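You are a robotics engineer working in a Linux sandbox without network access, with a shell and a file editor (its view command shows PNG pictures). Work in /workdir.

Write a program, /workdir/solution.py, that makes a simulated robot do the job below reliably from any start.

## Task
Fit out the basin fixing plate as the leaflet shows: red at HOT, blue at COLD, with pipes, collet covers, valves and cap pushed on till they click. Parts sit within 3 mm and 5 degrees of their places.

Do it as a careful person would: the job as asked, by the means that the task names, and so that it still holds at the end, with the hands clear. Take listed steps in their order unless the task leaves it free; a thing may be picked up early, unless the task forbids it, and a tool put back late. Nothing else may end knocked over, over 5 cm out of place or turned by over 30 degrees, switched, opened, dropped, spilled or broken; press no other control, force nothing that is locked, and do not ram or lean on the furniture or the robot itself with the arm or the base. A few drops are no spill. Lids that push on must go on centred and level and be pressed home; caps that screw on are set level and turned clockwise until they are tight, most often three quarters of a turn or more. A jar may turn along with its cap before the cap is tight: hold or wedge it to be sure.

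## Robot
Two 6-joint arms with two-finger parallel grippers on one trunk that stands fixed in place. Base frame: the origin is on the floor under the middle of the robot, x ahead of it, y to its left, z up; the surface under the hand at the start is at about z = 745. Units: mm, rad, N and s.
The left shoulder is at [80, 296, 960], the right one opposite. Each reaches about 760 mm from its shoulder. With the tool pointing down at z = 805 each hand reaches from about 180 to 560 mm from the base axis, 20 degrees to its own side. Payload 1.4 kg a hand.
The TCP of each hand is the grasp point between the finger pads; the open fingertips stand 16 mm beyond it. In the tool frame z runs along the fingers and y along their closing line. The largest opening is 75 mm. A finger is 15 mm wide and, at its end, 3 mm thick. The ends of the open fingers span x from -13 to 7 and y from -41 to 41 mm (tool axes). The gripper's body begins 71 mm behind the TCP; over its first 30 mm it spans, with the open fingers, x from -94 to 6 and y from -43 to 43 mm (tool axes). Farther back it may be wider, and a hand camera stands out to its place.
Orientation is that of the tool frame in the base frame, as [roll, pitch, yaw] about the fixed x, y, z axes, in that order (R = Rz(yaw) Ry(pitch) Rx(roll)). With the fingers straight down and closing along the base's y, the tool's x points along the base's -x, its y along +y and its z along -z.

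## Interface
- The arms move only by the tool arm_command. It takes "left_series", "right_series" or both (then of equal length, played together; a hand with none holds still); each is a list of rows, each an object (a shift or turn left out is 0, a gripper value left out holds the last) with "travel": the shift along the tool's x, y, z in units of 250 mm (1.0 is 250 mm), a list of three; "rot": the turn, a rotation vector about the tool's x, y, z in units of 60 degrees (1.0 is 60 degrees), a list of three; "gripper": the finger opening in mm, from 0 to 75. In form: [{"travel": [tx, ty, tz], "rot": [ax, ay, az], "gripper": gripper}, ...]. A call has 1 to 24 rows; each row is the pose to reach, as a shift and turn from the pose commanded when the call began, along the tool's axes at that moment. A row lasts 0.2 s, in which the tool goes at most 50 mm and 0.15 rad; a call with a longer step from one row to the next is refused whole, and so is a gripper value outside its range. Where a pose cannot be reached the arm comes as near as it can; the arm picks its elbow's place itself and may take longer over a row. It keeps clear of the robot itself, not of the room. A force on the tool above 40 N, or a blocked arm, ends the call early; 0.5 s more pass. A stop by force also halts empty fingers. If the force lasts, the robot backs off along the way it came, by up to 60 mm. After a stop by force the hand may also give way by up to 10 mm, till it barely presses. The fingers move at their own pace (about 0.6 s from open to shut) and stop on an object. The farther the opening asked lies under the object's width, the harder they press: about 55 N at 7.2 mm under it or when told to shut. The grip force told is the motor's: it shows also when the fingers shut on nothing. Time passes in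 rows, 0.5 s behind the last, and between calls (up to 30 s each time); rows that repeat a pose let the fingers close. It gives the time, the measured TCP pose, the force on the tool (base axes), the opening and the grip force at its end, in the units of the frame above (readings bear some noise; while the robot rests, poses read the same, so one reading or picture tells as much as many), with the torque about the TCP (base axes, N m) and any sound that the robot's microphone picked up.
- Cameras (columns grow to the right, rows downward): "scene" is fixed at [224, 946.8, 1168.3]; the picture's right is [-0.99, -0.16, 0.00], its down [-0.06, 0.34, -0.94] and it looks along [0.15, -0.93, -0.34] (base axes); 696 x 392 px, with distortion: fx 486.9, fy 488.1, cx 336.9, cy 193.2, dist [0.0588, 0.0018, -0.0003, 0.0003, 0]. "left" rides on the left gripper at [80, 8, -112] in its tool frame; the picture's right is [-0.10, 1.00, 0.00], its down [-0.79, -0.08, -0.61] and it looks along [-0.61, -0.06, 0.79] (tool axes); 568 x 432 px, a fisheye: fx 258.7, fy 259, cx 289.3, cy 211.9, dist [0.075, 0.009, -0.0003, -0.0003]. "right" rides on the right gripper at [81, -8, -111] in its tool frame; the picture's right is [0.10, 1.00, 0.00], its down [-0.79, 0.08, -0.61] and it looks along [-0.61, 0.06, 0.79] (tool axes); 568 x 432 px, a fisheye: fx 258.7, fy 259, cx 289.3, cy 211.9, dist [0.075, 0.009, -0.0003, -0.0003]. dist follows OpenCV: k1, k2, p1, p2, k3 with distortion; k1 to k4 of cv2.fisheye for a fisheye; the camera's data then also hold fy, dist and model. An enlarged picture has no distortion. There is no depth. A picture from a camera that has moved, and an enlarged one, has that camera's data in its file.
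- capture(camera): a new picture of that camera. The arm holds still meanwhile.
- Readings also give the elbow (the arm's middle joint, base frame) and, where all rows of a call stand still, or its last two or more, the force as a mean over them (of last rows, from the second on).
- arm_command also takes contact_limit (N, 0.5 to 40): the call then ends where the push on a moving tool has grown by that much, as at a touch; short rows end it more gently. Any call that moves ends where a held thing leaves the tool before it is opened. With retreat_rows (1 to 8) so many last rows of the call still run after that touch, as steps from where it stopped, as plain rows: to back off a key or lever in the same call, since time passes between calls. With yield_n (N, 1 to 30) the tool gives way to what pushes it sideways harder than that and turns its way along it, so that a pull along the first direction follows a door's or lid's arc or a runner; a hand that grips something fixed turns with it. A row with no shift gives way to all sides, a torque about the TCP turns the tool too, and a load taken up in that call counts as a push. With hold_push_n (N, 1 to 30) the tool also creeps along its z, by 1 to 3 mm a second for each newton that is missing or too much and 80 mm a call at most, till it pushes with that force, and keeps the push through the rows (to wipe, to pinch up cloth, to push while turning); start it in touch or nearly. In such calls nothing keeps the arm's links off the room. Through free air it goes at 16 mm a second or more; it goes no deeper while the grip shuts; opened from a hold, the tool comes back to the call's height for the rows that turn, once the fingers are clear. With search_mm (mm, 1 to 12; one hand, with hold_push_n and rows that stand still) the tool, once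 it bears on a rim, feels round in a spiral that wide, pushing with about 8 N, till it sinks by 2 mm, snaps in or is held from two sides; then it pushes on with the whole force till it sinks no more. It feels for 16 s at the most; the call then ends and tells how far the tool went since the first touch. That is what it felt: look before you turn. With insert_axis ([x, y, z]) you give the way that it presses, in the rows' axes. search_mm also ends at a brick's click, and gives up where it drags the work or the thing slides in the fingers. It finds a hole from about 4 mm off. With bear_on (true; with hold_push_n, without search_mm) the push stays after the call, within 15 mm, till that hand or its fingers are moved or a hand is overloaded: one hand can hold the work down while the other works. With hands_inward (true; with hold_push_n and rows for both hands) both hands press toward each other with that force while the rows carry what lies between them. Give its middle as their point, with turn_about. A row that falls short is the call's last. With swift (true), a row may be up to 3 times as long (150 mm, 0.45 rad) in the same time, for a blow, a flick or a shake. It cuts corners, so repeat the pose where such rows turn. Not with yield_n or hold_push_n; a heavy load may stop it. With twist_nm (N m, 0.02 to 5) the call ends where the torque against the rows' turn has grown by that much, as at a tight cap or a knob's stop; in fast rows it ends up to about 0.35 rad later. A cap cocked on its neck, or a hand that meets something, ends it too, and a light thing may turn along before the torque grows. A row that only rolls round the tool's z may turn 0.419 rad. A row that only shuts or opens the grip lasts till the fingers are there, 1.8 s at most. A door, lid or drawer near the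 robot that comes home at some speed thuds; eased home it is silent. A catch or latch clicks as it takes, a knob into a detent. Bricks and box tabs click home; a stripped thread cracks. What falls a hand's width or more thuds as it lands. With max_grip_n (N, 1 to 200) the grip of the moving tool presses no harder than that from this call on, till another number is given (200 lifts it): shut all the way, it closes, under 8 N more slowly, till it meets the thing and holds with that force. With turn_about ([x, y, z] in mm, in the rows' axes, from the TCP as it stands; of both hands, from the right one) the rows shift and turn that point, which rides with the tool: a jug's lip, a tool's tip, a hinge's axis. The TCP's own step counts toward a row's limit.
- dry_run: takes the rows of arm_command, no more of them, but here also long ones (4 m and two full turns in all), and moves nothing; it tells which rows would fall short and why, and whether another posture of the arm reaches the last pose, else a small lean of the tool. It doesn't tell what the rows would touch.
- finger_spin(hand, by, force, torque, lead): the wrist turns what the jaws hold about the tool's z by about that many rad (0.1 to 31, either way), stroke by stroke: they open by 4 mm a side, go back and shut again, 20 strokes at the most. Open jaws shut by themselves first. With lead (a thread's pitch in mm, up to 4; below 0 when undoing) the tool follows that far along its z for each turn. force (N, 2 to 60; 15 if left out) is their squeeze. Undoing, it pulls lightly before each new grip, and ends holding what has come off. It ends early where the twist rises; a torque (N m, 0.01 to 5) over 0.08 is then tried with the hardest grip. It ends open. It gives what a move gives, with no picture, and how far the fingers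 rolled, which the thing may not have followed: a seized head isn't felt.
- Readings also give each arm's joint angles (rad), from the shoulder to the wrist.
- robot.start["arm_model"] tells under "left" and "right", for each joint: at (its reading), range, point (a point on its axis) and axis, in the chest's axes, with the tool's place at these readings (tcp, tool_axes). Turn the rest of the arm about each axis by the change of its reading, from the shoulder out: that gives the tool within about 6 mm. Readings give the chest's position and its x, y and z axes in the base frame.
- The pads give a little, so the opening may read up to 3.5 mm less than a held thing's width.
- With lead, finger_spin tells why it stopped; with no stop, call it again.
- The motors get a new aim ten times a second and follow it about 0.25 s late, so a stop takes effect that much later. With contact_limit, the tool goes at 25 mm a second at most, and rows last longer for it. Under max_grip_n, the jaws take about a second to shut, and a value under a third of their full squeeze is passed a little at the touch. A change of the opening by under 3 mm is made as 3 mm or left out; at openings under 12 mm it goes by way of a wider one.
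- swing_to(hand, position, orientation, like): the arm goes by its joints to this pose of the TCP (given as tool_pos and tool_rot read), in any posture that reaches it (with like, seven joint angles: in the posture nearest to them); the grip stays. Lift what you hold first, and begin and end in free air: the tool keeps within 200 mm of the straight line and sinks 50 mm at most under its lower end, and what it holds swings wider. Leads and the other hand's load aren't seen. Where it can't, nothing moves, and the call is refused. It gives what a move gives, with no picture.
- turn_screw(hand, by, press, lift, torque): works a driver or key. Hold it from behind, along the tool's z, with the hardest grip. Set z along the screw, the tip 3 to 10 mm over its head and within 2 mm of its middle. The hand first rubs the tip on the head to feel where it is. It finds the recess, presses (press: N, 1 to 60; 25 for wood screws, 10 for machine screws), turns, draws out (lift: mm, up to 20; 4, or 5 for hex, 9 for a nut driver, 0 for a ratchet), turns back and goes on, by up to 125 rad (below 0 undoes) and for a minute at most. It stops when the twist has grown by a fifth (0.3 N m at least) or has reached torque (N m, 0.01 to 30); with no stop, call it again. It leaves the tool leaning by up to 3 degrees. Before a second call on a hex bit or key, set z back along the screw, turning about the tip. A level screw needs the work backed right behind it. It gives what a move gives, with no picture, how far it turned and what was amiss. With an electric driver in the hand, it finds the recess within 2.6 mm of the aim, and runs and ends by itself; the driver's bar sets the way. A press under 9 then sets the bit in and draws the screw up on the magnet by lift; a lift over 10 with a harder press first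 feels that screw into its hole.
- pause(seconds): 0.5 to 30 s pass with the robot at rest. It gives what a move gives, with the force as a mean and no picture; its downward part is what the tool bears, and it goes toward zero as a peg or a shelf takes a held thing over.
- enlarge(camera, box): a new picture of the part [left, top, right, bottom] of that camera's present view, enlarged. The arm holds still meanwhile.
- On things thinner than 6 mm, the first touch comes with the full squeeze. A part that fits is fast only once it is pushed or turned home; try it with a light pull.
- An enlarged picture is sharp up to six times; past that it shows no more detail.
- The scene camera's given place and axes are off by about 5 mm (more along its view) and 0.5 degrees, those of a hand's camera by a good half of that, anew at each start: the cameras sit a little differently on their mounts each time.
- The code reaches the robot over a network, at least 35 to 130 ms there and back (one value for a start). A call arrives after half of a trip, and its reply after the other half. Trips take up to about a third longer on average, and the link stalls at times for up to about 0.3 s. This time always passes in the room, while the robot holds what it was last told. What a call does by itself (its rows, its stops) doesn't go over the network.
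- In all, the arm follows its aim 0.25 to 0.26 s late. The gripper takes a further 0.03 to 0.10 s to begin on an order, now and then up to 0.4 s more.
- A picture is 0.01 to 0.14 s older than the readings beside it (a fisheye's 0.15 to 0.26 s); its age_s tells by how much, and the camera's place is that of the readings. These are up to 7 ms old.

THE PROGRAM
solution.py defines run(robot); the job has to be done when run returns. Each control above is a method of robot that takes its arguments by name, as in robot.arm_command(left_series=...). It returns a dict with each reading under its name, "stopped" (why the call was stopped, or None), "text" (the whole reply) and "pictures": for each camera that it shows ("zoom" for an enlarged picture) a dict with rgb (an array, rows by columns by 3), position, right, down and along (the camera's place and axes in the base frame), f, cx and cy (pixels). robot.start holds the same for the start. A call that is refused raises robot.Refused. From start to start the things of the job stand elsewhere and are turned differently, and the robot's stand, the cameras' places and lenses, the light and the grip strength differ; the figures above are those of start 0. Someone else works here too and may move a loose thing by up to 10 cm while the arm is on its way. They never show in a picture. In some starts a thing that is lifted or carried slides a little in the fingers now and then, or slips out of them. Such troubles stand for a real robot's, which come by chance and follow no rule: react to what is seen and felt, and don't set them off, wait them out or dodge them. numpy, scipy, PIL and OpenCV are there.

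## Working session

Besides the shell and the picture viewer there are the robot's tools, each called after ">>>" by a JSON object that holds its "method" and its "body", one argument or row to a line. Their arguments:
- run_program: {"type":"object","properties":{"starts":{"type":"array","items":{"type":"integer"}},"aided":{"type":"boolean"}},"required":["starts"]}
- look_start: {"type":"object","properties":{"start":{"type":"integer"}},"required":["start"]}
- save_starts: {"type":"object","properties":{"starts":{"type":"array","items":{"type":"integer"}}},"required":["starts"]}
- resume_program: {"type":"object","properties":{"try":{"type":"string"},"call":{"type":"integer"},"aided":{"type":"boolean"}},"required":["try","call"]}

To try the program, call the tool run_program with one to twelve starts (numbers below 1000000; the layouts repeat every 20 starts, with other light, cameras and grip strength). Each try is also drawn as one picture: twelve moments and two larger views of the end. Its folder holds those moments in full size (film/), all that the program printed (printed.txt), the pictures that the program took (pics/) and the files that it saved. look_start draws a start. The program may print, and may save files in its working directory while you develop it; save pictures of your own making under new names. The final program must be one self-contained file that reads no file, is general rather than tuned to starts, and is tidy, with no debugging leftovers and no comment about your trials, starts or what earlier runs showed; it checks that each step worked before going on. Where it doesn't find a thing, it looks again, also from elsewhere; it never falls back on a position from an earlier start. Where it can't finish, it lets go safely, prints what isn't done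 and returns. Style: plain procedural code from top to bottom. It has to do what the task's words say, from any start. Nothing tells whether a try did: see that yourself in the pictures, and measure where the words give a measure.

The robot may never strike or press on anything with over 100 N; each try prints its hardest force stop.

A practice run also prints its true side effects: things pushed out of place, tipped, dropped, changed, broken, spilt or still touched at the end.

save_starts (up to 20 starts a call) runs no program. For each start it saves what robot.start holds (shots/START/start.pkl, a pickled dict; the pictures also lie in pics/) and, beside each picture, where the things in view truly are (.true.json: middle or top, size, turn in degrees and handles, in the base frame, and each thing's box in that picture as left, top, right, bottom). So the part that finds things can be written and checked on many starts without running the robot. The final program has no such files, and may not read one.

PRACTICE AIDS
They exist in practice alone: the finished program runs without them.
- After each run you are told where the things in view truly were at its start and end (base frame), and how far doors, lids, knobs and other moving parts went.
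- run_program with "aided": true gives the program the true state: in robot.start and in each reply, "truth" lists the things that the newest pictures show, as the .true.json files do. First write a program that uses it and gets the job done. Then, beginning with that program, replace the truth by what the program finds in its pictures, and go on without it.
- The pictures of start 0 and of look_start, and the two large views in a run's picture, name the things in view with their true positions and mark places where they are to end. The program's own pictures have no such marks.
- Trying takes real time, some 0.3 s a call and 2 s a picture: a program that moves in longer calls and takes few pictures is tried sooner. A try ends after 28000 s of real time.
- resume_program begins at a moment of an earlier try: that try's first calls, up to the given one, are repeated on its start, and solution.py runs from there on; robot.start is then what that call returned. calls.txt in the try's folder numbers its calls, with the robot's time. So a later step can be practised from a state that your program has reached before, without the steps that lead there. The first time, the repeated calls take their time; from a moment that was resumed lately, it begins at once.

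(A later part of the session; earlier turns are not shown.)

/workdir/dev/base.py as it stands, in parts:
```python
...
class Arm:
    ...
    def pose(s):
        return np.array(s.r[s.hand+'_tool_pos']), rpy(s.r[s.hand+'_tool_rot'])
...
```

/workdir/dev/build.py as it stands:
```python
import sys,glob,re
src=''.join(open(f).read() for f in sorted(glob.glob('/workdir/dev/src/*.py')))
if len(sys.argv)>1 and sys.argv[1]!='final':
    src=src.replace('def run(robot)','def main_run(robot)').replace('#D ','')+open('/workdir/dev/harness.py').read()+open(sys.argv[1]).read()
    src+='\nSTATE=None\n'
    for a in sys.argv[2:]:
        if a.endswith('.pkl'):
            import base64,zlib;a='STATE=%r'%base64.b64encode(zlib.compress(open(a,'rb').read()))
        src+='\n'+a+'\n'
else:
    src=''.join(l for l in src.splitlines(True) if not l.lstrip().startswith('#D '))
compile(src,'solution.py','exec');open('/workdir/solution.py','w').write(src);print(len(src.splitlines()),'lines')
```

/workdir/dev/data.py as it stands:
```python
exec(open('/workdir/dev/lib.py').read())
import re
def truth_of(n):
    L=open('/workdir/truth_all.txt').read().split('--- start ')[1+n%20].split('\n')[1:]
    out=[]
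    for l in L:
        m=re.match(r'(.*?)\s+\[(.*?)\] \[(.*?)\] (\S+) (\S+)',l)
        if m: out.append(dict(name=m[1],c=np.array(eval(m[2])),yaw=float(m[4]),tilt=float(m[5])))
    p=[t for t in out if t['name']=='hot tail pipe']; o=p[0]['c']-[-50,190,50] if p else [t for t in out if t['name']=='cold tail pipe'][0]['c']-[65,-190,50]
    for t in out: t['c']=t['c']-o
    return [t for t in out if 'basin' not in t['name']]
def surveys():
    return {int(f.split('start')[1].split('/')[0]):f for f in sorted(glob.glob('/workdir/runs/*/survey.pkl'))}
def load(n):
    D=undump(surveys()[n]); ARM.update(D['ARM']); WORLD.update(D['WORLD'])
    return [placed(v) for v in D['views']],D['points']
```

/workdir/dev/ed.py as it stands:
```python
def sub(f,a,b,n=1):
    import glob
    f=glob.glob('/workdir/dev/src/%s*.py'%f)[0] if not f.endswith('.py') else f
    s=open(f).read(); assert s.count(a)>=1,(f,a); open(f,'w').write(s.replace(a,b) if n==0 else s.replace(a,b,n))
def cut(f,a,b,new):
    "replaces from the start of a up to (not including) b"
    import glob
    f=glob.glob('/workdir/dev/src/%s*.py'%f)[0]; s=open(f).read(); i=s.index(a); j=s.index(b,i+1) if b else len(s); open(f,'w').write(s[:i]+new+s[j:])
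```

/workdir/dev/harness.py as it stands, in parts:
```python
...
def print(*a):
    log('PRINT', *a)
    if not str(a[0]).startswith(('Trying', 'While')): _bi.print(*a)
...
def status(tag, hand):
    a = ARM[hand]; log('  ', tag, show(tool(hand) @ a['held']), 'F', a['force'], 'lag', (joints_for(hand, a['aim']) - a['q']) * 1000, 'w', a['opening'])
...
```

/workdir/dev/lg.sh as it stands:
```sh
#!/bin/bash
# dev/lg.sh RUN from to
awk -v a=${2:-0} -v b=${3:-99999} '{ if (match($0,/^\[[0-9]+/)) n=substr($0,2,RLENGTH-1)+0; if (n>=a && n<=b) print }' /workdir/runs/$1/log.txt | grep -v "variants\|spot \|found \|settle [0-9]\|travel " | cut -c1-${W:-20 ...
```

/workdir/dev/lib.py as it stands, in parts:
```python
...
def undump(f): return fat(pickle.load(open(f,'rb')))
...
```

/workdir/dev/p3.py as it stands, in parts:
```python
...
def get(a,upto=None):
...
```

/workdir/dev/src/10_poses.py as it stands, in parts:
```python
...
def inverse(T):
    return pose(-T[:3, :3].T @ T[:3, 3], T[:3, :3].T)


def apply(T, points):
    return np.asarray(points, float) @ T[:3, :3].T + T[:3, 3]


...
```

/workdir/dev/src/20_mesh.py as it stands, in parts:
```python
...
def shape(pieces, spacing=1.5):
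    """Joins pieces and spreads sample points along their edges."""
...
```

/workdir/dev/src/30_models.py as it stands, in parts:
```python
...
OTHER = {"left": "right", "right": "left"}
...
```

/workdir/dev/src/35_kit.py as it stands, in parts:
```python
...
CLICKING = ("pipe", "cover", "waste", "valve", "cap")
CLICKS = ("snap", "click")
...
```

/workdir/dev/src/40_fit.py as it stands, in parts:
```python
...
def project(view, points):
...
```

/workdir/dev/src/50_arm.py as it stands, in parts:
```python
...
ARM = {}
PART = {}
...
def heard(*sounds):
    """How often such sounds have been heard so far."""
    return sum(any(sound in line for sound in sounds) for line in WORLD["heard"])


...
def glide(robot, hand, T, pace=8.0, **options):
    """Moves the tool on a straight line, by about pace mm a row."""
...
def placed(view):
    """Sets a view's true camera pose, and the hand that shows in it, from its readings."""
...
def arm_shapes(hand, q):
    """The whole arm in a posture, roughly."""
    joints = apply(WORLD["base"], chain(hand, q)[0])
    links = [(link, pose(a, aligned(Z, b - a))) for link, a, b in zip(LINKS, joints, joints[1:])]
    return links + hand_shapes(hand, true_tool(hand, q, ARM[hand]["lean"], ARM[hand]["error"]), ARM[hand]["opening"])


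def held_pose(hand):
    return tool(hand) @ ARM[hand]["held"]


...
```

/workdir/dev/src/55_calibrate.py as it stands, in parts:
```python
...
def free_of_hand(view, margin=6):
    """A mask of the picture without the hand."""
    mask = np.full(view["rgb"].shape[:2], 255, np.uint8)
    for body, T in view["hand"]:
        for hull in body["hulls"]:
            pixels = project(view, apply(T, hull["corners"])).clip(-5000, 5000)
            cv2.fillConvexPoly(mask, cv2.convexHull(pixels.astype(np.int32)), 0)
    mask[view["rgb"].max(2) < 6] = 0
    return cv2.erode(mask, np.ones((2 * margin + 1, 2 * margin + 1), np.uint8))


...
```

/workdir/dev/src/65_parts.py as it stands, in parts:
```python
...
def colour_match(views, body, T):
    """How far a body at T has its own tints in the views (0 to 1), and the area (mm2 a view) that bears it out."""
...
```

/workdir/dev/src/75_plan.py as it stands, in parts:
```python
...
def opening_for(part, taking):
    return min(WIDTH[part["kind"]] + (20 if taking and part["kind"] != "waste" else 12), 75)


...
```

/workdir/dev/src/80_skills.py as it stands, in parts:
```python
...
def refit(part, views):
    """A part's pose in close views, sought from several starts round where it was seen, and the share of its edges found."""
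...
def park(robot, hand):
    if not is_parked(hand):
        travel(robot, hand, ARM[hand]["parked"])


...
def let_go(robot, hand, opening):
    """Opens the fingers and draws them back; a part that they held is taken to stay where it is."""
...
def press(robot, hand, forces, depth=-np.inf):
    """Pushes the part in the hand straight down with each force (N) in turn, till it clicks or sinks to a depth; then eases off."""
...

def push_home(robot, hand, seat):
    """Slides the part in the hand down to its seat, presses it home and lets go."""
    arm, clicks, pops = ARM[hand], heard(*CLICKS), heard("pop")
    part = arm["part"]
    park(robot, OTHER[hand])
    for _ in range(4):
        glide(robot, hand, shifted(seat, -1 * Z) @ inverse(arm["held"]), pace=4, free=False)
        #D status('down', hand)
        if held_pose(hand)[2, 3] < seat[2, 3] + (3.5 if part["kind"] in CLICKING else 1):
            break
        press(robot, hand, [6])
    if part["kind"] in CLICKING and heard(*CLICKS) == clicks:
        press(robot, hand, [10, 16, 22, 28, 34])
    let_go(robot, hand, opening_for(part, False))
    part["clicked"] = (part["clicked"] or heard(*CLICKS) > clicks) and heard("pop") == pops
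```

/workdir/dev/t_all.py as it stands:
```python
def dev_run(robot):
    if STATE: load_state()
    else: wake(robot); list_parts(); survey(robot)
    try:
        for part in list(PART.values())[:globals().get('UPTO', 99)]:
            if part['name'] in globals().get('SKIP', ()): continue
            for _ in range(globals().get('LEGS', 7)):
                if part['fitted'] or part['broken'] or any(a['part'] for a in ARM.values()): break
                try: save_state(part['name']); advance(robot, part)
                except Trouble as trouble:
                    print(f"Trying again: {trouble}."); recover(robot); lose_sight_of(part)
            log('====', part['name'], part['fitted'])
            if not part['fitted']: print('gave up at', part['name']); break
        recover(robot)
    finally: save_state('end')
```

```bash
cd /workdir && W=190 dev/lg.sh 024_start59 130 215 | head -90
```

```text
[142 350s] plan red collet cover 4.87 [('left', 23, 'seat')] spots 34 rounds 0
[144 360s]   confirm red collet cover 0.72 0.7 [-304.6  -79.5  -11.9   -0.4    0.5] moved [1.9 0.7]
[147 366s]   at grasp [ 0.8  0.2 -0.8] 0.1 [-1.8  4.4  2.5]
[148 367s]    gripped [-303.5  -80.9  -11.8   -0.     0.1] F [-1.1  4.   2.9] lag [  6.6  16.  -13.4 -11.   11.    8.8] w 28.3
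[149 370s]    lifted [-300.6  -80.2   31.    -0.3    0.1] F [-0.5  0.5 -2.5] lag [ -1.1 -22.3 -12.9  10.1   7.4  -7.3] w 28.3
[155 382s]   anchor 0.61 [0.7 1.1 0. ] 0.58 [0.1 0.1 0.1]
[155 382s]   in hand [0.63, 0.24, 0.63] shift [-1.6  1.1  0.4] turn [-0.2 -0.1 -0. ]
[155 382s]   seat 0.62 [ 1.  71.1 28.3 -0.1  0. ] moved [0.1 0.1 0.3]
[156 384s]   settled [-0.5  0.1 -0.5] 0.29
[157 386s]   stroke 0 [ 0.4 -0.1 -3. ]
[157 386s]    stroke [  1.4  71.1 120.4   0.7  -0.3] F [-4.2  0.  -0.5] lag [ 3.4 25.4  4.9 -6.5  5.1  9.3] w 28.3
[158 388s]    press 3 [  1.1  71.2 119.9   0.7  -0.3] F [0.3 0.6 0.8] lag [-0.8 18.2  2.2 16.7 -1.4  1. ] w 28.3
[159 390s]    press 6 [ -0.8  71.6 113.3   1.5  -0.5] F [-1.8  0.4  0.9] lag [ 0.6 29.   3.9 34.8 -2.6  1.7] w 28.3
[160 392s]    eased [ -0.5  71.5 112.    1.4  -0.5] F [ 9.6 -1.3  1.6] lag [  1.7  -0.1 -14.9   9.1  -1.1   0.4] w 28.3
[161 396s]    down [ 0.6 71.4 52.4  0.1 -0.1] F [0.  0.6 2.6] lag [ -0.1  22.5  16.6 -27.8 -11.9   0.8] w 28.3
[162 398s]    press 10 [-0.9 71.7 50.   0.4 -0.1] F [-3.5  0.3  7.2] lag [-0.2 59.3 24.7 55.6 -2.6  2.6] w 28.3
[163 400s]    >> arm_command {} ['heard: snap']
[163 400s]    press 16 [-1.9 71.9 47.8  0.8 -0.2] F [-4.1  1.4 11.9] lag [ 1.5 92.3 50.9 79.1 -2.6  2.5] w 28.3
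[164 401s]    eased [ 0.2 71.4 49.6  0.3 -0.1] F [-4.6  1.7  1.2] lag [ 1.7 -0.7 -3.1  6.1 -3.6  0.2] w 28.3
[168 405s]   anchor 0.62 [0.3 0.7 0.4] 0.62 [ 0.1 -0.1 -0. ]
[168 405s]   home? red collet cover 0.67 [ 0.   0.1  0.2 -0.3  0.3] twist 44.89
[168 405s] ==== red collet cover True
[168 405s] plan blue collet cover 5.37 [('left', 38, 'seat')] spots 33 rounds 0
[172 418s]   confirm blue collet cover 0.72 0.78 [-259.3  118.8  -11.9   -0.2    0.6] moved [2.8 0.6]
[174 423s]   at grasp [-0.7 -0.7  0.5] 0.13 [-3.2  1.7  3. ]
[175 424s]    gripped [-260.   118.1  -12.     0.     0. ] F [-2.9  2.2  2.7] lag [  2.2  13.5 -18.7  -6.8   6.6   4.8] w 28.7
[176 427s]    lifted [-257.3  117.8   31.4   -0.3   -0.1] F [ 0.1  0.4 -3.6] lag [  4.8 -21.  -11.8  13.    4.7   8.1] w 28.7
[181 437s]   anchor 0.53 [-0.5  0.8 -0.8] 0.63 [0.2 0.1 0.1]
[181 437s]   in hand [0.63, 0.62, 0.63] shift [-1.9  1.1  1.1] turn [-0.2  0.  -0. ]
[181 437s]   seat 0.66 [ -0.4 -69.1  27.5  -0.    0. ] moved [ 0.  -0.   0.3]
[184 443s]   settled [ 0.1 -0.1  0.2] 0.3
[185 445s]   stroke 0 [-0.7  0.4 -6.9]
[185 445s]    stroke [ -1.1 -68.6 115.6   1.2  -0.6] F [-5.3  2.7  0. ] lag [  1.6  26.8 -10.   -2.1  -4.3  -4.3] w 28.7
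[186 450s]    down [  2.4 -71.6 108.7  -2.    1.4] F [-9.   5.  21.9] lag [   7.   116.1   64.3 -120.2   13.1    6.6] w 28.3
[187 452s]    press 6 [  0.6 -70.8 109.8  -1.8   1.2] F [-4.4  2.6  5.2] lag [ 3.8 50.4 14.1 69.5  3.7  3.2] w 28.3
[188 453s]    eased [  1.3 -71.2 111.   -2.    1.3] F [-3.1  1.6  0.4] lag [ 2.   1.8 -6.3  4.7 -4.3 -1.2] w 28.3
[189 458s]    down [  2.9 -71.7 107.6  -2.7   1.6] F [-9.6  4.3 19.9] lag [ -0.7 126.1  35.1 -87.8  12.4 -14. ] w 28.0
[190 460s]    press 6 [  1.4 -70.9 108.7  -2.5   1.5] F [ 0.1 -0.7  7.6] lag [-0.4 48.7 17.5 69.7  2.6  0.8] w 27.6
[191 461s]    eased [  1.8 -71.6 109.9  -2.6   1.7] F [ 1.9 -0.7  2.1] lag [ 3.1  2.5 -7.5  4.9  0.6  1.2] w 27.6
[192 466s]    down [  4.2 -72.4 106.7  -3.    1.8] F [-15.6   7.   17.8] lag [  0.1 123.1  30.9 -75.5  13.4 -12.4] w 26.9
[193 468s]    press 6 [  2.9 -71.8 107.9  -2.6   1.6] F [-9.7  4.4  3.9] lag [ 3.2 43.5 29.8 59.7  3.7  1.6] w 26.9
[194 469s]    eased [  3.5 -72.1 108.6  -2.8   1.7] F [-2.3  1.3  1.1] lag [ 0.2  3.4 -8.6  6.2 -1.8  0.4] w 26.9
[195 474s]    down [  4.4 -72.5 105.9  -3.    1.7] F [-16.3   7.8  17.1] lag [ -0.4 119.5  35.  -78.   13.5 -11.9] w 26.9
[196 476s]    press 6 [  2.9 -71.8 106.5  -2.5   1.5] F [-4.   2.3  6.4] lag [ 2.  45.9 25.3 63.5  3.7  1.3] w 26.9
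[197 477s]    eased [  3.8 -72.3 108.   -2.7   1.6] F [-9.3  4.5 -1.3] lag [ 1.1  1.9 -5.3  2.5 -2.7 -0.3] w 26.9
[198 479s]    press 10 [  2.4 -71.1 106.4  -1.9   1.2] F [-5.4  1.8  9.6] lag [  2.3  61.9  56.4 102.4   2.5   3.8] w 26.9
[199 481s]    press 16 [ -0.1 -69.8 103.6  -1.4   0.9] F [ 0.5 -1.1 16.1] lag [  1.8 105.9  77.  167.2   4.5   5.6] w 26.9
[200 483s]    press 22 [ -2.9 -68.3  98.4  -0.7   0.6] F [ 0.5 -0.1 19.4] lag [  1.1 145.3  91.3 237.9   6.9   5.9] w 26.9
[201 484s]    press 28 [ -4.6 -67.5  90.    0.1   0.3] F [ 0.9 -1.3 23.3] lag [  1.  172.4 116.8 301.3   7.5   6.6] w 26.9
[202 487s]    >> arm_command {} ['stopped in row 6 (left hand): the arm was blocked; the commanded pose is now the measured one']
[202 487s]    press 34 [  0.9 -70.1  96.2  -1.7   1.1] F [ 0.7 -1.  -0.2] lag [ 0.4  1.2 -8.6  2.5 -2.2  1. ] w 26.9
[203 488s]    eased [  2.8 -71.1  98.4  -2.1   1.3] F [-1.6  0.5  1.5] lag [ 0.1  1.8 -4.9  7.3 -2.6  0.2] w 26.9
[206 493s]    regained left [ -5.6 -29.9  10.2 -12.  -11.4  -7.9]
[208 493s]   anchor 0.48 [ 2.4 -1.4  3.6] 0.57 [ 1.3 -0.5 -0. ]
[208 493s]   home? blue collet cover 0.11 [ 4.9  0.8 44.3 -0.3 -0.4] twist 15.03
[211 496s]   anchor 0.46 [ 0.8 -0.1  0.3] 0.58 [ 1.3 -0.5 -0. ]
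[211 496s]   home? blue collet cover 0.11 [ 5.8  0.5 44.9  0.1 -1.2] twist 14.97
[214 500s]   anchor 0.54 [0.8 0.1 1.1] 0.58 [ 1.3 -0.5 -0. ]
[214 500s]   home? blue collet cover 0.11 [ 6.1  0.8 44.5 -0.5 -1. ] twist 15.18
```

```bash
cd /workdir && cat > /tmp/e1.py <<'EOF'
exec(open('/workdir/dev/ed.py').read())
sub('55','''    """A mask of the picture without the hand."""
    mask = np.full(view["rgb"].shape[:2], 255, np.uint8)
    for body, T in view["hand"]:
        for hull in body["hulls"]:
            pixels = project(view, apply(T, hull["corners"])).clip(-5000, 5000)
            cv2.fillConvexPoly(mask, cv2.convexHull(pixels.astype(np.int32)), 0)
''','''    """A mask of the picture without the hand and whatever else of the robot is in front of the camera."""
    mask = np.full(view["rgb"].shape[:2], 255, np.uint8)
    for body, T in view["hand"]:
        for hull in body["hulls"]:
            corners = apply(T, hull["corners"])
            corners = corners[apply(inverse(view["T"]), corners)[:, 2] > 1]
            if len(corners):
                cv2.fillConvexPoly(mask, cv2.convexHull(project(view, corners).clip(-5000, 5000).astype(np.int32)), 0)
''')
cut('80','def push_home',None,'''def slide_down(robot, hand, seat):
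    """Lowers the part in the hand by short steps, so that it is not wedged where it catches; returns its height over the seat."""
    arm, stalls = ARM[hand], 0
    slack = 3.5 if arm["part"]["kind"] in CLICKING else 1

    def height():
        return held_pose(hand)[2, 3] - seat[2, 3]

    while stalls < 4:
        aim = height() - 17 if height() > 24 else -1
        glide(robot, hand, seat @ pose(aim * Z) @ inverse(arm["held"]), pace=4, free=False)
        #D status('down', hand)
        if height() < slack:
            break
        if aim < 0 or height() > aim + 7:
            stalls += 1
            press(robot, hand, [6])
    return height()


def push_home(robot, hand, seat):
    """Slides the part in the hand down to its seat, presses it home and lets go."""
    part, clicks, pops = ARM[hand]["part"], heard(*CLICKS), heard("pop")
    park(robot, OTHER[hand])
    if slide_down(robot, hand, seat) < 24 and part["kind"] in CLICKING and heard(*CLICKS) == clicks:
        press(robot, hand, [10, 16, 22, 28, 34])
    let_go(robot, hand, opening_for(part, False))
    part["clicked"] = (part["clicked"] or heard(*CLICKS) > clicks) and heard("pop") == pops
''')
EOF
python3 /tmp/e1.py; head -30 dev/p3.py; cat dev/src/30_models.py | sed -n 1,113p; ls /tmp/parts_* 2>/dev/null | head -3
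```

```text
# planner diagnostics: python3 dev/p3.py state.pkl|N "part name"
import sys,pickle,os
exec(open('/workdir/dev/data.py').read()); os.chdir('/tmp'); exec(open('/workdir/dev/harness.py').read())
def get(a,upto=None):
    if a.endswith('.pkl'): load_state(pickle.load(open('/workdir/'+a,'rb')))
    else:
        D=pickle.load(open('/tmp/parts_%s.pkl'%a,'rb')); S=pickle.load(open('/workdir/runs/014_start0/state_red_pipe_49.pkl','rb'))
        WORLD.update(S['WORLD']); WORLD.update(D['WORLD']); list_parts()
        for h in SIDE: ARM[h]={**S['ARM'][h],**D['ARM'][h],'trail':TRAIL.copy(),'held':None}
        for k,p in D['PART'].items(): PART[k]['pose']=p['pose']
        for k,p in PART.items():
            if k==upto: break
            p.update(pose=seat_of(p),fitted=True)
def why(hand,part,T,grasp,taking,obstacles):
    at,opening=reach_pose(part,T,grasp),opening_for(part,taking); rise,sideways=rise_for(part,T),part['kind']=='patch'
    checks = [('at',at, opening, 0.7), ('at+3',shifted(at, 3 * Z), opening, 3.5 - 2 * sideways)]+[('back%d'%b,at @ pose(-b * Z), opening, 3.5 - 2 * sideways) for b in (15, 30, STAND_OFF)]+[('up%d'%u,shifted(tipped(T,grasp,1)@grasp if is_low_patch(part,T) else at, u * Z), WIDTH[part["kind"]], 3.5) for u in np.linspace(rise / 3, rise, 3)]
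    names=['plate','board','bench','plinth']+['leaflet']*len(WORLD['leaflet'])+[k for k,p in PART.items() if p is not part and p['pose'] is not None]+['itself']
    for tag,place,width,wanted in checks:
        q=motor_angles(hand,place)
        if not ease(q)>.04: return tag,'ease',q.round(2)
        for nm,o in zip(names,obstacles+([(part['body'],T)] if width==opening and not sideways else [])):
            g=room(hand,q,width,[o])-wanted
            if g<0: return tag,nm,round(float(g),1)
    return 'ok',
if __name__=='__main__' and len(sys.argv)>2:
    import collections
    get(sys.argv[1],sys.argv[2]); part=PART[sys.argv[2]]; opts=grasps(part['kind']); print(part['pose'].round(2)[:3], 'robot frame',apply(inverse(WORLD['base']),apply(part['pose'],part['body']['middle'])))
    lean=np.degrees(np.arccos(-opts[:,2,2].clip(-1,1)))
    for tag,T,taking in [('start',part['pose'],True),('seat',seat_of(part),False)]+[('seat180',seat_of(part)@turn(Z,180),False)]*(part['kind']=='patch'):
        c=grip_costs(part,T,opts); print(tag,np.isfinite(c).sum(1))


# ---------------------------------------------------------------- the kit and the hand
# The work frame has its origin on the board's top under the middle of the plate,
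# x away from the labels, y toward HOT and z up. A part's z is its axis, from its foot.

BENCH = -12.0
CUP_FLOOR = 2.5
RAIL_TOP = 16.0
PITCH = 70.0
FLOOR = 28.0
BRASS_TOP = 50.0
WASTE_TOP = 56.0
BLOCK_TOP = 64.0
PIN_TOP = 83.0
PATCH_TOP = BLOCK_TOP + 12
PIPE_TOP = FLOOR + 95
WASTE_PIPE_TOP = FLOOR + 85


def plate_shape():
    pieces = [box((-70, 70), (-130, 130), (0, 12), "wood"), box((-40, 45), (-102.5, 102.5), (12, 14), "grey"),
              tube(17.8, 21, 14, WASTE_TOP, "grey"), band(21, [27.5]),
              rod(15, 18, 70, "grey", pose((0, 0, 30)) @ turn(Y, 90))]
    for side, colour in ((1, "red"), (-1, "blue")):
        socket = pose((0, side * PITCH, 0))
        inlet = socket @ pose((0, 0, 24)) @ turn(Y, 90)
        pieces += [box((-47.8, 47.8), (side * 106.3, side * 129.7), (12, BLOCK_TOP), "wood"),
                   tube(0.5, 3.5, BLOCK_TOP, PIN_TOP, "grey", pose((0, side * 118, 0)), shoulder=2.3),
                   tube(9.4, 14, 14, BRASS_TOP, "brass", socket), band(14, [27.5], socket),
                   rod(10, 12, 36, "brass", inlet), rod(7.5, 36, 70, colour, inlet),
                   box((-65, -47), (side * 48, side * 92), (11, 12.1), colour)]
    return shape(pieces)


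def board_shape():
    pieces = [box((-160, 120), (-440, 440), (BENCH, 0), "wood"), tube(16.8, 22, 0, 15.5, "wood", pose((50, -265, 0)))]
    pieces += [tube(8.5, 13.3, 0, 22, "wood", pose((x, y, 0))) for x, y in ((-50, 190), (65, -190))]
    pieces += [tube(0.5, 6.8, 0, 15.5, "wood", pose((x, y, 0)), shoulder=1.5) for x, y in ((-115, 270), (-40, -335))]
    pieces += [box((25, 95), (y - 6, y + 6), (0, RAIL_TOP), "wood") for y in (210, 370)]
    for sx in (1, -1):
        for sy in (1, -1):
            pieces += [box((sx * 71, sx * 79.5), (sy * 107, sy * 131), (0, 9), "wood"),
                       box((sx * 46, sx * 79.5), (sy * 131, sy * 139.5), (0, 9), "wood")]
    return shape(pieces)


def valve_shape(colour):
    outlet = pose((0, 0, 29.5)) @ turn(Y, -90)
    return shape([tube(8, 13, 0, 42, "chrome", shoulder=3), band(13, [20.3]), rod(4, 42, 47, "chrome"),
                  lathe([(0, 47), (15.5, 47), (16.7, 48.2), (16.7, 60), (13.7, 63), (0, 63)], colour),
                  rod(6.5, 11, 29, "chrome", outlet), rod(8.5, 20, 25.3, "chrome", outlet)])


def patch_shape():
    holes = [hole(r, 0, 12, pose((0, y, 0))) for r, y in ((18.5, 0), (10, PITCH), (10, -PITCH), (4.3, 118), (4.3, -118))]
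    return shape([box((-45, 45), (-130, 130), (0, 12), "green")] + holes)


def part_shape(kind, colour):
    if kind == "valve":
        return valve_shape(colour)
    if kind == "patch":
        return patch_shape()
    return shape({"pipe": [tube(5.4, 7.5, 0, 95, colour, foot=0.9, shoulder=0.9), band(7.5, [22, 24.5])],
                  "waste": [tube(13.6, 16, 0, 85, colour, foot=0.9, shoulder=0.9), band(16, [28, 30.6])],
                  "cover": [tube(8.2, 15, 0, 10, colour, shoulder=1.5)],
                  "rose": [tube(8.5, 25, 0, 12, colour, shoulder=3.5)],
                  "collar": [tube(16.8, 28, 0, 11, colour, shoulder=2.5)],
                  "cap": [lathe([(16.5, 1), (16.5, 0), (20.5, 0), (20.5, 18.2), (19, 20), (0, 20)], colour)]}[kind])


FINGER_SECTIONS = [(-71, -94, 7, 0, 22.5), (-58, -94, 7, 0, 22.5), (-50, -68, 7, 0, 22.5), (-35, -47, 7, 0, 17),
                   (-10, -28, 7, 0, 6.8), (10, -12, 7, 0, 3.8), (16, -7, 5.5, 0, 2.8)]


def finger_shape(side):
    """A finger in the tool's axes, with its gripping face at y = 0."""
    levels = [(z, x0, x1, *sorted((side * y0, side * y1))) for z, x0, x1, y0, y1 in FINGER_SECTIONS]
    return shape([slabs(levels[a:b], "black") for a, b in ((0, 3), (2, 4), (3, 5), (4, 7))])


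def palm_shape(side):
    """The gripper's body, wrist and camera in the tool's axes."""
    wrist = pose((-44, 0, 0))
    return shape([box((-84, 7), (-43, 43), (-91, -71), "black"), rod(30, -200, -91, "black", wrist, 12),
                  box((-88, -60), (-16, 16), (-115, -91), "black"), box((-125, -60), (-32, 32), (-200, -125), "black"),
                  box((-20, 75), (side * 8 - 8, side * 8 + 8), (-134, -116), "black"),
                  rod(17, -30, 2, "black", pose((80, side * 8, -112)) @ turn(Y, -37.6), 8)])


def skin(body, spacing):
    """Points spread over the faces of a shape's hulls."""
    points = []
    for hull in body["hulls"]:
        for a, b, c in hull["corners"][ConvexHull(hull["corners"]).simplices]:
            n = int(max(np.linalg.norm(b - a), np.linalg.norm(c - a), np.linalg.norm(c - b)) / spacing * 2) + 1
            u, v = np.triu_indices(n + 1)
            points.append(a + np.outer(u / n, b - a) + np.outer(1 - v / n, c - a))
    points = np.concatenate([body["corners"]] + points)
    return points[np.unique((points / spacing).round(), axis=0, return_index=True)[1]]


PLATE = plate_shape()
BOARD = board_shape()
BENCH_TOP = shape([box((-600, 600), (-900, 900), (BENCH - 60, BENCH), "wood")])
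GROUND = [(solid(BOARD["hulls"][:1]), np.eye(4)), (BENCH_TOP, np.eye(4))]
PLINTH = shape([box((-200, 168), (-500, 500), (700, 895), "black")])
FINGERS = {side: finger_shape(side) for side in (1, -1)}
LINKS = [shape([rod(radius, -30, length + 30, "black", sides=8)]) for radius, length in ((48, 264), (42, 252), (35, 74))]
SIDE = {"left": 1, "right": -1}
OTHER = {"left": "right", "right": "left"}
PALM = {hand: palm_shape(side) for hand, side in SIDE.items()}
/tmp/parts_0.pkl
/tmp/parts_15.pkl
/tmp/parts_21.pkl
```

```bash
cd /workdir && cat > dev/c9.py <<'EOF'
import sys; a=sys.argv[1:]; sys.argv=sys.argv[:1]
exec(open('/workdir/dev/p3.py').read())
import glob
log=lambda *a:None
for d,n in (('024_start57',230),('024_start58',185),('024_start58',244),('024_start57',299)):
    states={int(f.rsplit('_',1)[1][:-4]):f for f in glob.glob('/workdir/runs/'+d+'/state_*.pkl') if 'over' not in f.split('state_')[1][:5] and 'search' not in f}
    get(states[max(k for k in states if k<n)][9:])
    D=undump('/workdir/runs/%s/confirm_%d.pkl'%(d,n)); part=PART[D['name']]; part['pose']=D['pose']
    v=placed(D['views'][0]); h=v['camera']
    own=list(v['hand']); v['hand']=own+arm_shapes(OTHER[h],ARM[OTHER[h]]['parked'])
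    T,found=refit(part,[v]); _bi.print(d,n,D['name'],h,found,colour_match([v],part['body'],T)[0],(free_of_hand(v)>0).mean(),(free_of_hand(dict(v,hand=own))>0).mean())
EOF
python3 dev/c9.py
```

```text
024_start57 230 patch left 0.6109722334026261 0.4854826877278124 0.8763328208688752 0.8763328208688752
024_start58 185 waste pipe right 0.6330738336504994 0.9573283360389053 0.911826150565364 0.911826150565364
024_start58 244 patch left 0.5700830093297379 0.5335707526305261 0.8673936222971632 0.8673936222971632
024_start57 299 hot rose left 0.6924994060691367 0.5193078735609626 0.9435193909938504 0.9435193909938504
```

```bash
cd /workdir && (timeout 560 python3 dev/mock.py 0 > /tmp/mock0.txt 2>&1 & timeout 560 python3 dev/mock.py 21 "drop:red valve" > /tmp/mock21.txt 2>&1; wait); cat /tmp/mock0.txt /tmp/mock21.txt; grep -c "down" /tmp/mock/log_0.txt; grep "confirm\|PRINT\|MOCK" /tmp/mock/log_0.txt | cut -c1-120
```

```text
Traceback (most recent call last):
  File "/workdir/dev/mock.py", line 83, in <module>
    for p in PART.values(): fit(R,p); log('====',p['name'])
                            ~~~^^^^^
  File "/workdir/dev/src/90_job.py", line 101, in fit
    raise Trouble(f"the {part['name']} could not be fitted")
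Trouble: the hot rose could not be fitted

0 done ['hot rose', 'cold rose', 'collar', 'red valve', 'blue valve', 'cap'] calls 393 231s
Traceback (most recent call last):
  File "/workdir/dev/mock.py", line 83, in <module>
    for p in PART.values(): fit(R,p); log('====',p['name'])
                            ~~~^^^^^
  File "/workdir/dev/src/90_job.py", line 101, in fit
    raise Trouble(f"the {part['name']} could not be fitted")
Trouble: the hot rose could not be fitted

21 done ['hot rose', 'cold rose', 'collar', 'red valve', 'blue valve', 'cap'] calls 400 232s
19
[2 4s]   confirm red pipe 0.75 0.94 [-47.4 190.6   4.6  -0.1  -0.6] moved [3.  2.7]
[23 46s]   confirm blue pipe 0.75 0.92 [  65.6 -190.3    2.4   -0.4   -0.1] moved [0.5 1.4]
[46 92s]   confirm red collet cover 0.77 0.96 [ -69.1 -270.1   -0.     0.2   -0.3] moved [0.1 0.6]
[72 147s]   confirm blue collet cover 0.78 0.96 [-232.2  132.   -12.     0.     0.1] moved [0.  0.4]
[94 189s]   confirm waste pipe 0.7 0.99 [  39.8 -211.9   16.    51.3  -25.4] moved [1.4 1.9]
[108 219s]   confirm waste pipe 0.68 0.99 [-110.2 -303.6   16.     0.1  -57.3] moved [0.5 0.7]
[131 272s]   confirm patch 0.61 0.91 [ 60.2 291.5  16.1  -1.2  -0.5] moved [0.6 1.8]
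[193 402s]   confirm hot rose 0.74 1.0 [-122.2  123.7    0.2   -0.3    0.2] moved [0.2 0.5]
[226 460s]   confirm hot rose 0.61 0.95 [-10.3  72.5  75.    4.   -0.7] moved [10.9  6.6]
[231 469s] PRINT Trying again: the fingers missed the hot rose.
[243 497s]   confirm hot rose 0.74 1.0 [-36.5 241.2   0.3  -0.    0.5] moved [10.2 14.3]
[248 507s] PRINT Trying again: the fingers missed the hot rose.
[264 547s]   confirm hot rose 0.0 0.0 [ 103.7 -196.4   19.9  -16.7   17.6] moved [ 19.6 164.5]
[272 562s] PRINT Trying again: no grip was found for the hot rose.
[285 598s]   confirm hot rose 0.23 0.92 [ -21.6 -365.4   19.9   11.6  -44.6] moved [32.7 35.6]
[296 624s]   confirm hot rose 0.0 0.0 [-195.7  395.8    8.6  -15.7  -21.6] moved [ 37.6 171.4]
[306 649s]   confirm hot rose 0.45 1.0 [ -92.3 -181.3    4.2   -9.4   -0.4] moved [ 9.2 13.2]
[308 653s]   confirm hot rose 0.36 0.99 [ -93.5 -178.8    2.7   -1.2    5.8] moved [ 3.1 15.4]
[313 663s] PRINT Trying again: the fingers missed the hot rose.
[326 699s]   confirm hot rose 0.72 0.99 [-36.7 240.9   0.3  -0.3  -0.3] moved [12.2 11.9]
[328 703s]   confirm hot rose 0.74 1.0 [-36.6 241.1   0.2  -0.4  -0.1] moved [0.3 1.1]
[333 712s] PRINT Trying again: the fingers missed the hot rose.
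[342 734s] PRINT Trying again: no grip was found for the hot rose.
[355 770s]   confirm hot rose 0.01 0.0 [ 84.7 313.1  22.6  -0.9  -0. ] moved [ 36.2 153.9]
[367 798s]   confirm hot rose 0.41 0.99 [ -90.9 -176.8    3.    -3.2    5.9] moved [9.6 1.4]
[372 807s] PRINT Trying again: the fingers missed the hot rose.
[385 843s]   confirm hot rose 0.72 0.99 [-36.6 240.9   0.3  -0.3  -0.3] moved [12.6 14.1]
[387 847s]   confirm hot rose 0.74 1.0 [-36.6 241.1   0.2  -0.3  -0.2] moved [0.3 0.8]
[392 857s] PRINT Trying again: the fingers missed the hot rose.
[393 861s] PRINT Traceback (most recent call last):
[393 861s] PRINT 0 done ['hot rose', 'cold rose', 'collar', 'red valve', 'blue valve', 'cap'] calls 393 231s
```

```bash
cd /workdir && awk '{ if (match($0,/^\[[0-9]+/)) n=substr($0,2,RLENGTH-1)+0; if (n>=183 && n<=232) print }' /tmp/mock/log_0.txt | grep -v "settle [0-9]\|travel \|variants" | cut -c1-170
```

```text
[183 380s]    >> arm_command {} ['']
[183 380s]    down [ 0.5 -0.7 65.9  0.2  0.4] F [0 0 0] lag [ -0.1  18.4 -31.1 -49.6  14.   -0.7] w 11
[184 382s]    >> arm_command {} ['']
[184 382s]    press 6 [ 0.5 -0.7 65.9  0.2  0.4] F [0 0 0] lag [ 0.5 37.3 20.7 88.2 -6.9  5.6] w 11
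[185 384s]    >> arm_command {} ['']
[185 384s]    eased [ 0.5 -0.7 65.9  0.2  0.4] F [0 0 0] lag [-0.  -3.9 -1.5 -0.6  0.  -0. ] w 11
[186 385s]    >> arm_command {} ['']
[187 388s]    >> arm_command {} ['']
[188 388s]    >> enlarge {'camera': 'right', 'box': [94, 0, 468, 363]} ['']
[189 388s]    >> enlarge {'camera': 'scene', 'box': [185, 122, 334, 271]} ['']
[189 388s]   anchor 0.52 [ 0.1 -0.3  0.4] 0.5 [-0.4  0.   0.1]
[189 388s]   home? patch 0.58 [ 0.4  0.1  0.4 -0.2 -0. ] twist 0.53
[189 388s] ==== patch
[189 388s] plan hot rose 4.86 [('left', 23, 'seat')] spots 38 rounds 0
[190 394s]    >> arm_command {} ['']
[191 397s]    >> arm_command {} ['']
[192 402s]    >> arm_command {} ['']
[193 402s]    >> enlarge {'camera': 'left', 'box': [226, 89, 354, 214]} ['']
[193 402s]   confirm hot rose 0.74 1.0 [-122.2  123.7    0.2   -0.3    0.2] moved [0.2 0.5]
[194 405s]    >> arm_command {} ['']
[195 407s]    >> arm_command {} ['']
[195 407s]   at grasp [-0.3 -0.2 -0.6] 0.07 [0 0 0]
[196 408s]    >> arm_command {'max_grip_n': 200} ['']
[196 408s]    gripped [-122.4  123.5    0.     0.     0.1] F [0 0 0] lag [  4.  18. -12. -11.   6.  11.] w 49
[197 411s]    >> arm_command {} ['']
[197 411s]    lifted [-122.4  123.4   42.     0.     0.1] F [0 0 0] lag [  2.4 -26.9 -12.6   8.9   3.6   6.6] w 49
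[198 416s]    >> arm_command {} ['']
[199 417s]    >> arm_command {} ['']
[200 420s]    >> arm_command {} ['']
[201 420s]    >> enlarge {'camera': 'left', 'box': [205, 79, 380, 257]} ['']
[202 420s]    >> enlarge {'camera': 'scene', 'box': [217, 153, 275, 209]} ['']
[202 420s]   anchor 0.57 [-0.4 -0.  -0.1] 0.52 [-0.4  0.  -0.2]
[202 420s]   in hand [0.69, 0.69, 0.69] shift [ 0.3 -0.1  1. ] turn [-0.2 -0.2 -0.1]
[202 420s]   seat 0.66 [ 0.3 70.3 28.  -0.  -0. ] moved [0.4 0.1 0.1]
[203 422s]    >> arm_command {} ['']
[203 422s]   settled [ 0.1 -0.   0. ] 0.5
[204 424s]    >> arm_command {} ['']
[204 424s]   stroke 0 [-1.2  0.5 -8. ]
[204 424s]    stroke [ -0.9  70.8 115.    1.8  -0.4] F [0 0 0] lag [ 0.9 16.8  1.5 -7.7  2.3  6.6] w 49
[205 427s]    >> arm_command {} ['']
[205 427s]    down [ 0.3 70.2 98.1 -0.   0. ] F [0 0 0] lag [  4.  -27.2   8.3 -12.   10.2   4. ] w 49
[206 429s]    >> arm_command {} ['']
[206 429s]    down [ 0.3 70.3 78.9 -0.   0. ] F [0 0 0] lag [  2.4  20.4  17.5 -24.8   6.2   2.4] w 49
[207 431s]    >> arm_command {} ['']
[207 431s]    press 6 [-9.9 73.9 66.8  2.5 -0.9] F [0 0 0] lag [ 0.2 16.8  8.3  9.1 -5.4  0.1] w 49
[208 433s]    >> arm_command {} ['']
[208 433s]    eased [-9.9 73.9 66.8  2.5 -0.9] F [0 0 0] lag [-0.  -4.  -1.5 -0.6  0.   0. ] w 49
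[209 435s]    >> arm_command {} ['']
[209 435s]    down [-4.9 72.1 70.9  1.3 -0.4] F [0 0 0] lag [ -0.  -33.2 -14.4 -28.2   0.1   0. ] w 49
[210 436s]    >> arm_command {} ['']
[211 439s]    >> arm_command {} ['']
[212 439s]    >> enlarge {'camera': 'left', 'box': [218, 89, 365, 236]} ['']
[213 439s]    >> enlarge {'camera': 'scene', 'box': [220, 177, 276, 233]} ['']
[213 439s]   anchor 0.55 [-0.3 -0.1 -0.2] 0.65 [-0.4  0.1 -0.3]
[213 439s]   home? hot rose 0.26 [-3.2  1.4 -5.3  8.1 -4.2] twist 44.74
[214 442s]    >> arm_command {} ['']
[215 442s]    >> enlarge {'camera': 'left', 'box': [224, 6, 345, 124]} ['']
[216 442s]    >> enlarge {'camera': 'scene', 'box': [220, 177, 276, 233]} ['']
[216 442s]   anchor 0.55 [-0.4 -0.1 -0.1] 0.65 [-0.4  0.1 -0.3]
[216 442s]   home? hot rose 0.3 [-3.5  1.3 -5.2  8.2 -5.2] twist 45.03
[217 446s]    >> arm_command {} ['']
[218 446s]    >> enlarge {'camera': 'left', 'box': [224, 9, 345, 126]} ['']
[219 446s]    >> enlarge {'camera': 'scene', 'box': [220, 177, 276, 233]} ['']
[219 446s]   anchor 0.57 [-0.3 -0.1 -0.2] 0.65 [-0.4  0.1 -0.3]
[219 446s]   home? hot rose 0.27 [-4.   1.5 -4.8  8.3 -5. ] twist 45.0
[220 452s]    >> arm_command {} ['']
[221 454s]    >> arm_command {} ['']
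[222 454s]    >> enlarge {'camera': 'left', 'box': [224, 9, 345, 126]} ['']
[223 454s]    >> enlarge {'camera': 'scene', 'box': [220, 177, 276, 233]} ['']
[223 454s]   anchor 0.57 [-0.6  0.1  0.2] 0.65 [-0.4  0.1 -0.3]
[223 454s]   home? hot rose 0.29 [-3.8  1.4 -5.1  7.8 -5.9] twist 44.89
[223 454s] plan hot rose 4.98 [('left', 23, 'seat')] spots 2 rounds 0
[224 459s]    >> arm_command {} ['']
[225 460s]    >> arm_command {} ['']
[226 460s]    >> enlarge {'camera': 'left', 'box': [228, 89, 357, 217]} ['']
[226 460s]   confirm hot rose 0.61 0.95 [-10.3  72.5  75.    4.   -0.7] moved [10.9  6.6]
[227 462s]    >> arm_command {} ['']
[228 465s]    >> arm_command {} ['']
[228 465s]   at grasp [-0.1  0.3 -0.6] 0.08 [0 0 0]
[229 465s]    >> arm_command {'max_grip_n': 200} ['']
[229 465s]   bad grip 0.0
[230 466s]    >> arm_command {} ['']
[231 469s]    >> arm_command {} ['']
[231 469s] PRINT Trying again: the fingers missed the hot rose.
[232 475s]    >> arm_command {} ['']
```

```bash
cd /workdir
python3 dev/build.py dev/t_all.py LEGS=16
```

```text
2255 lines
```

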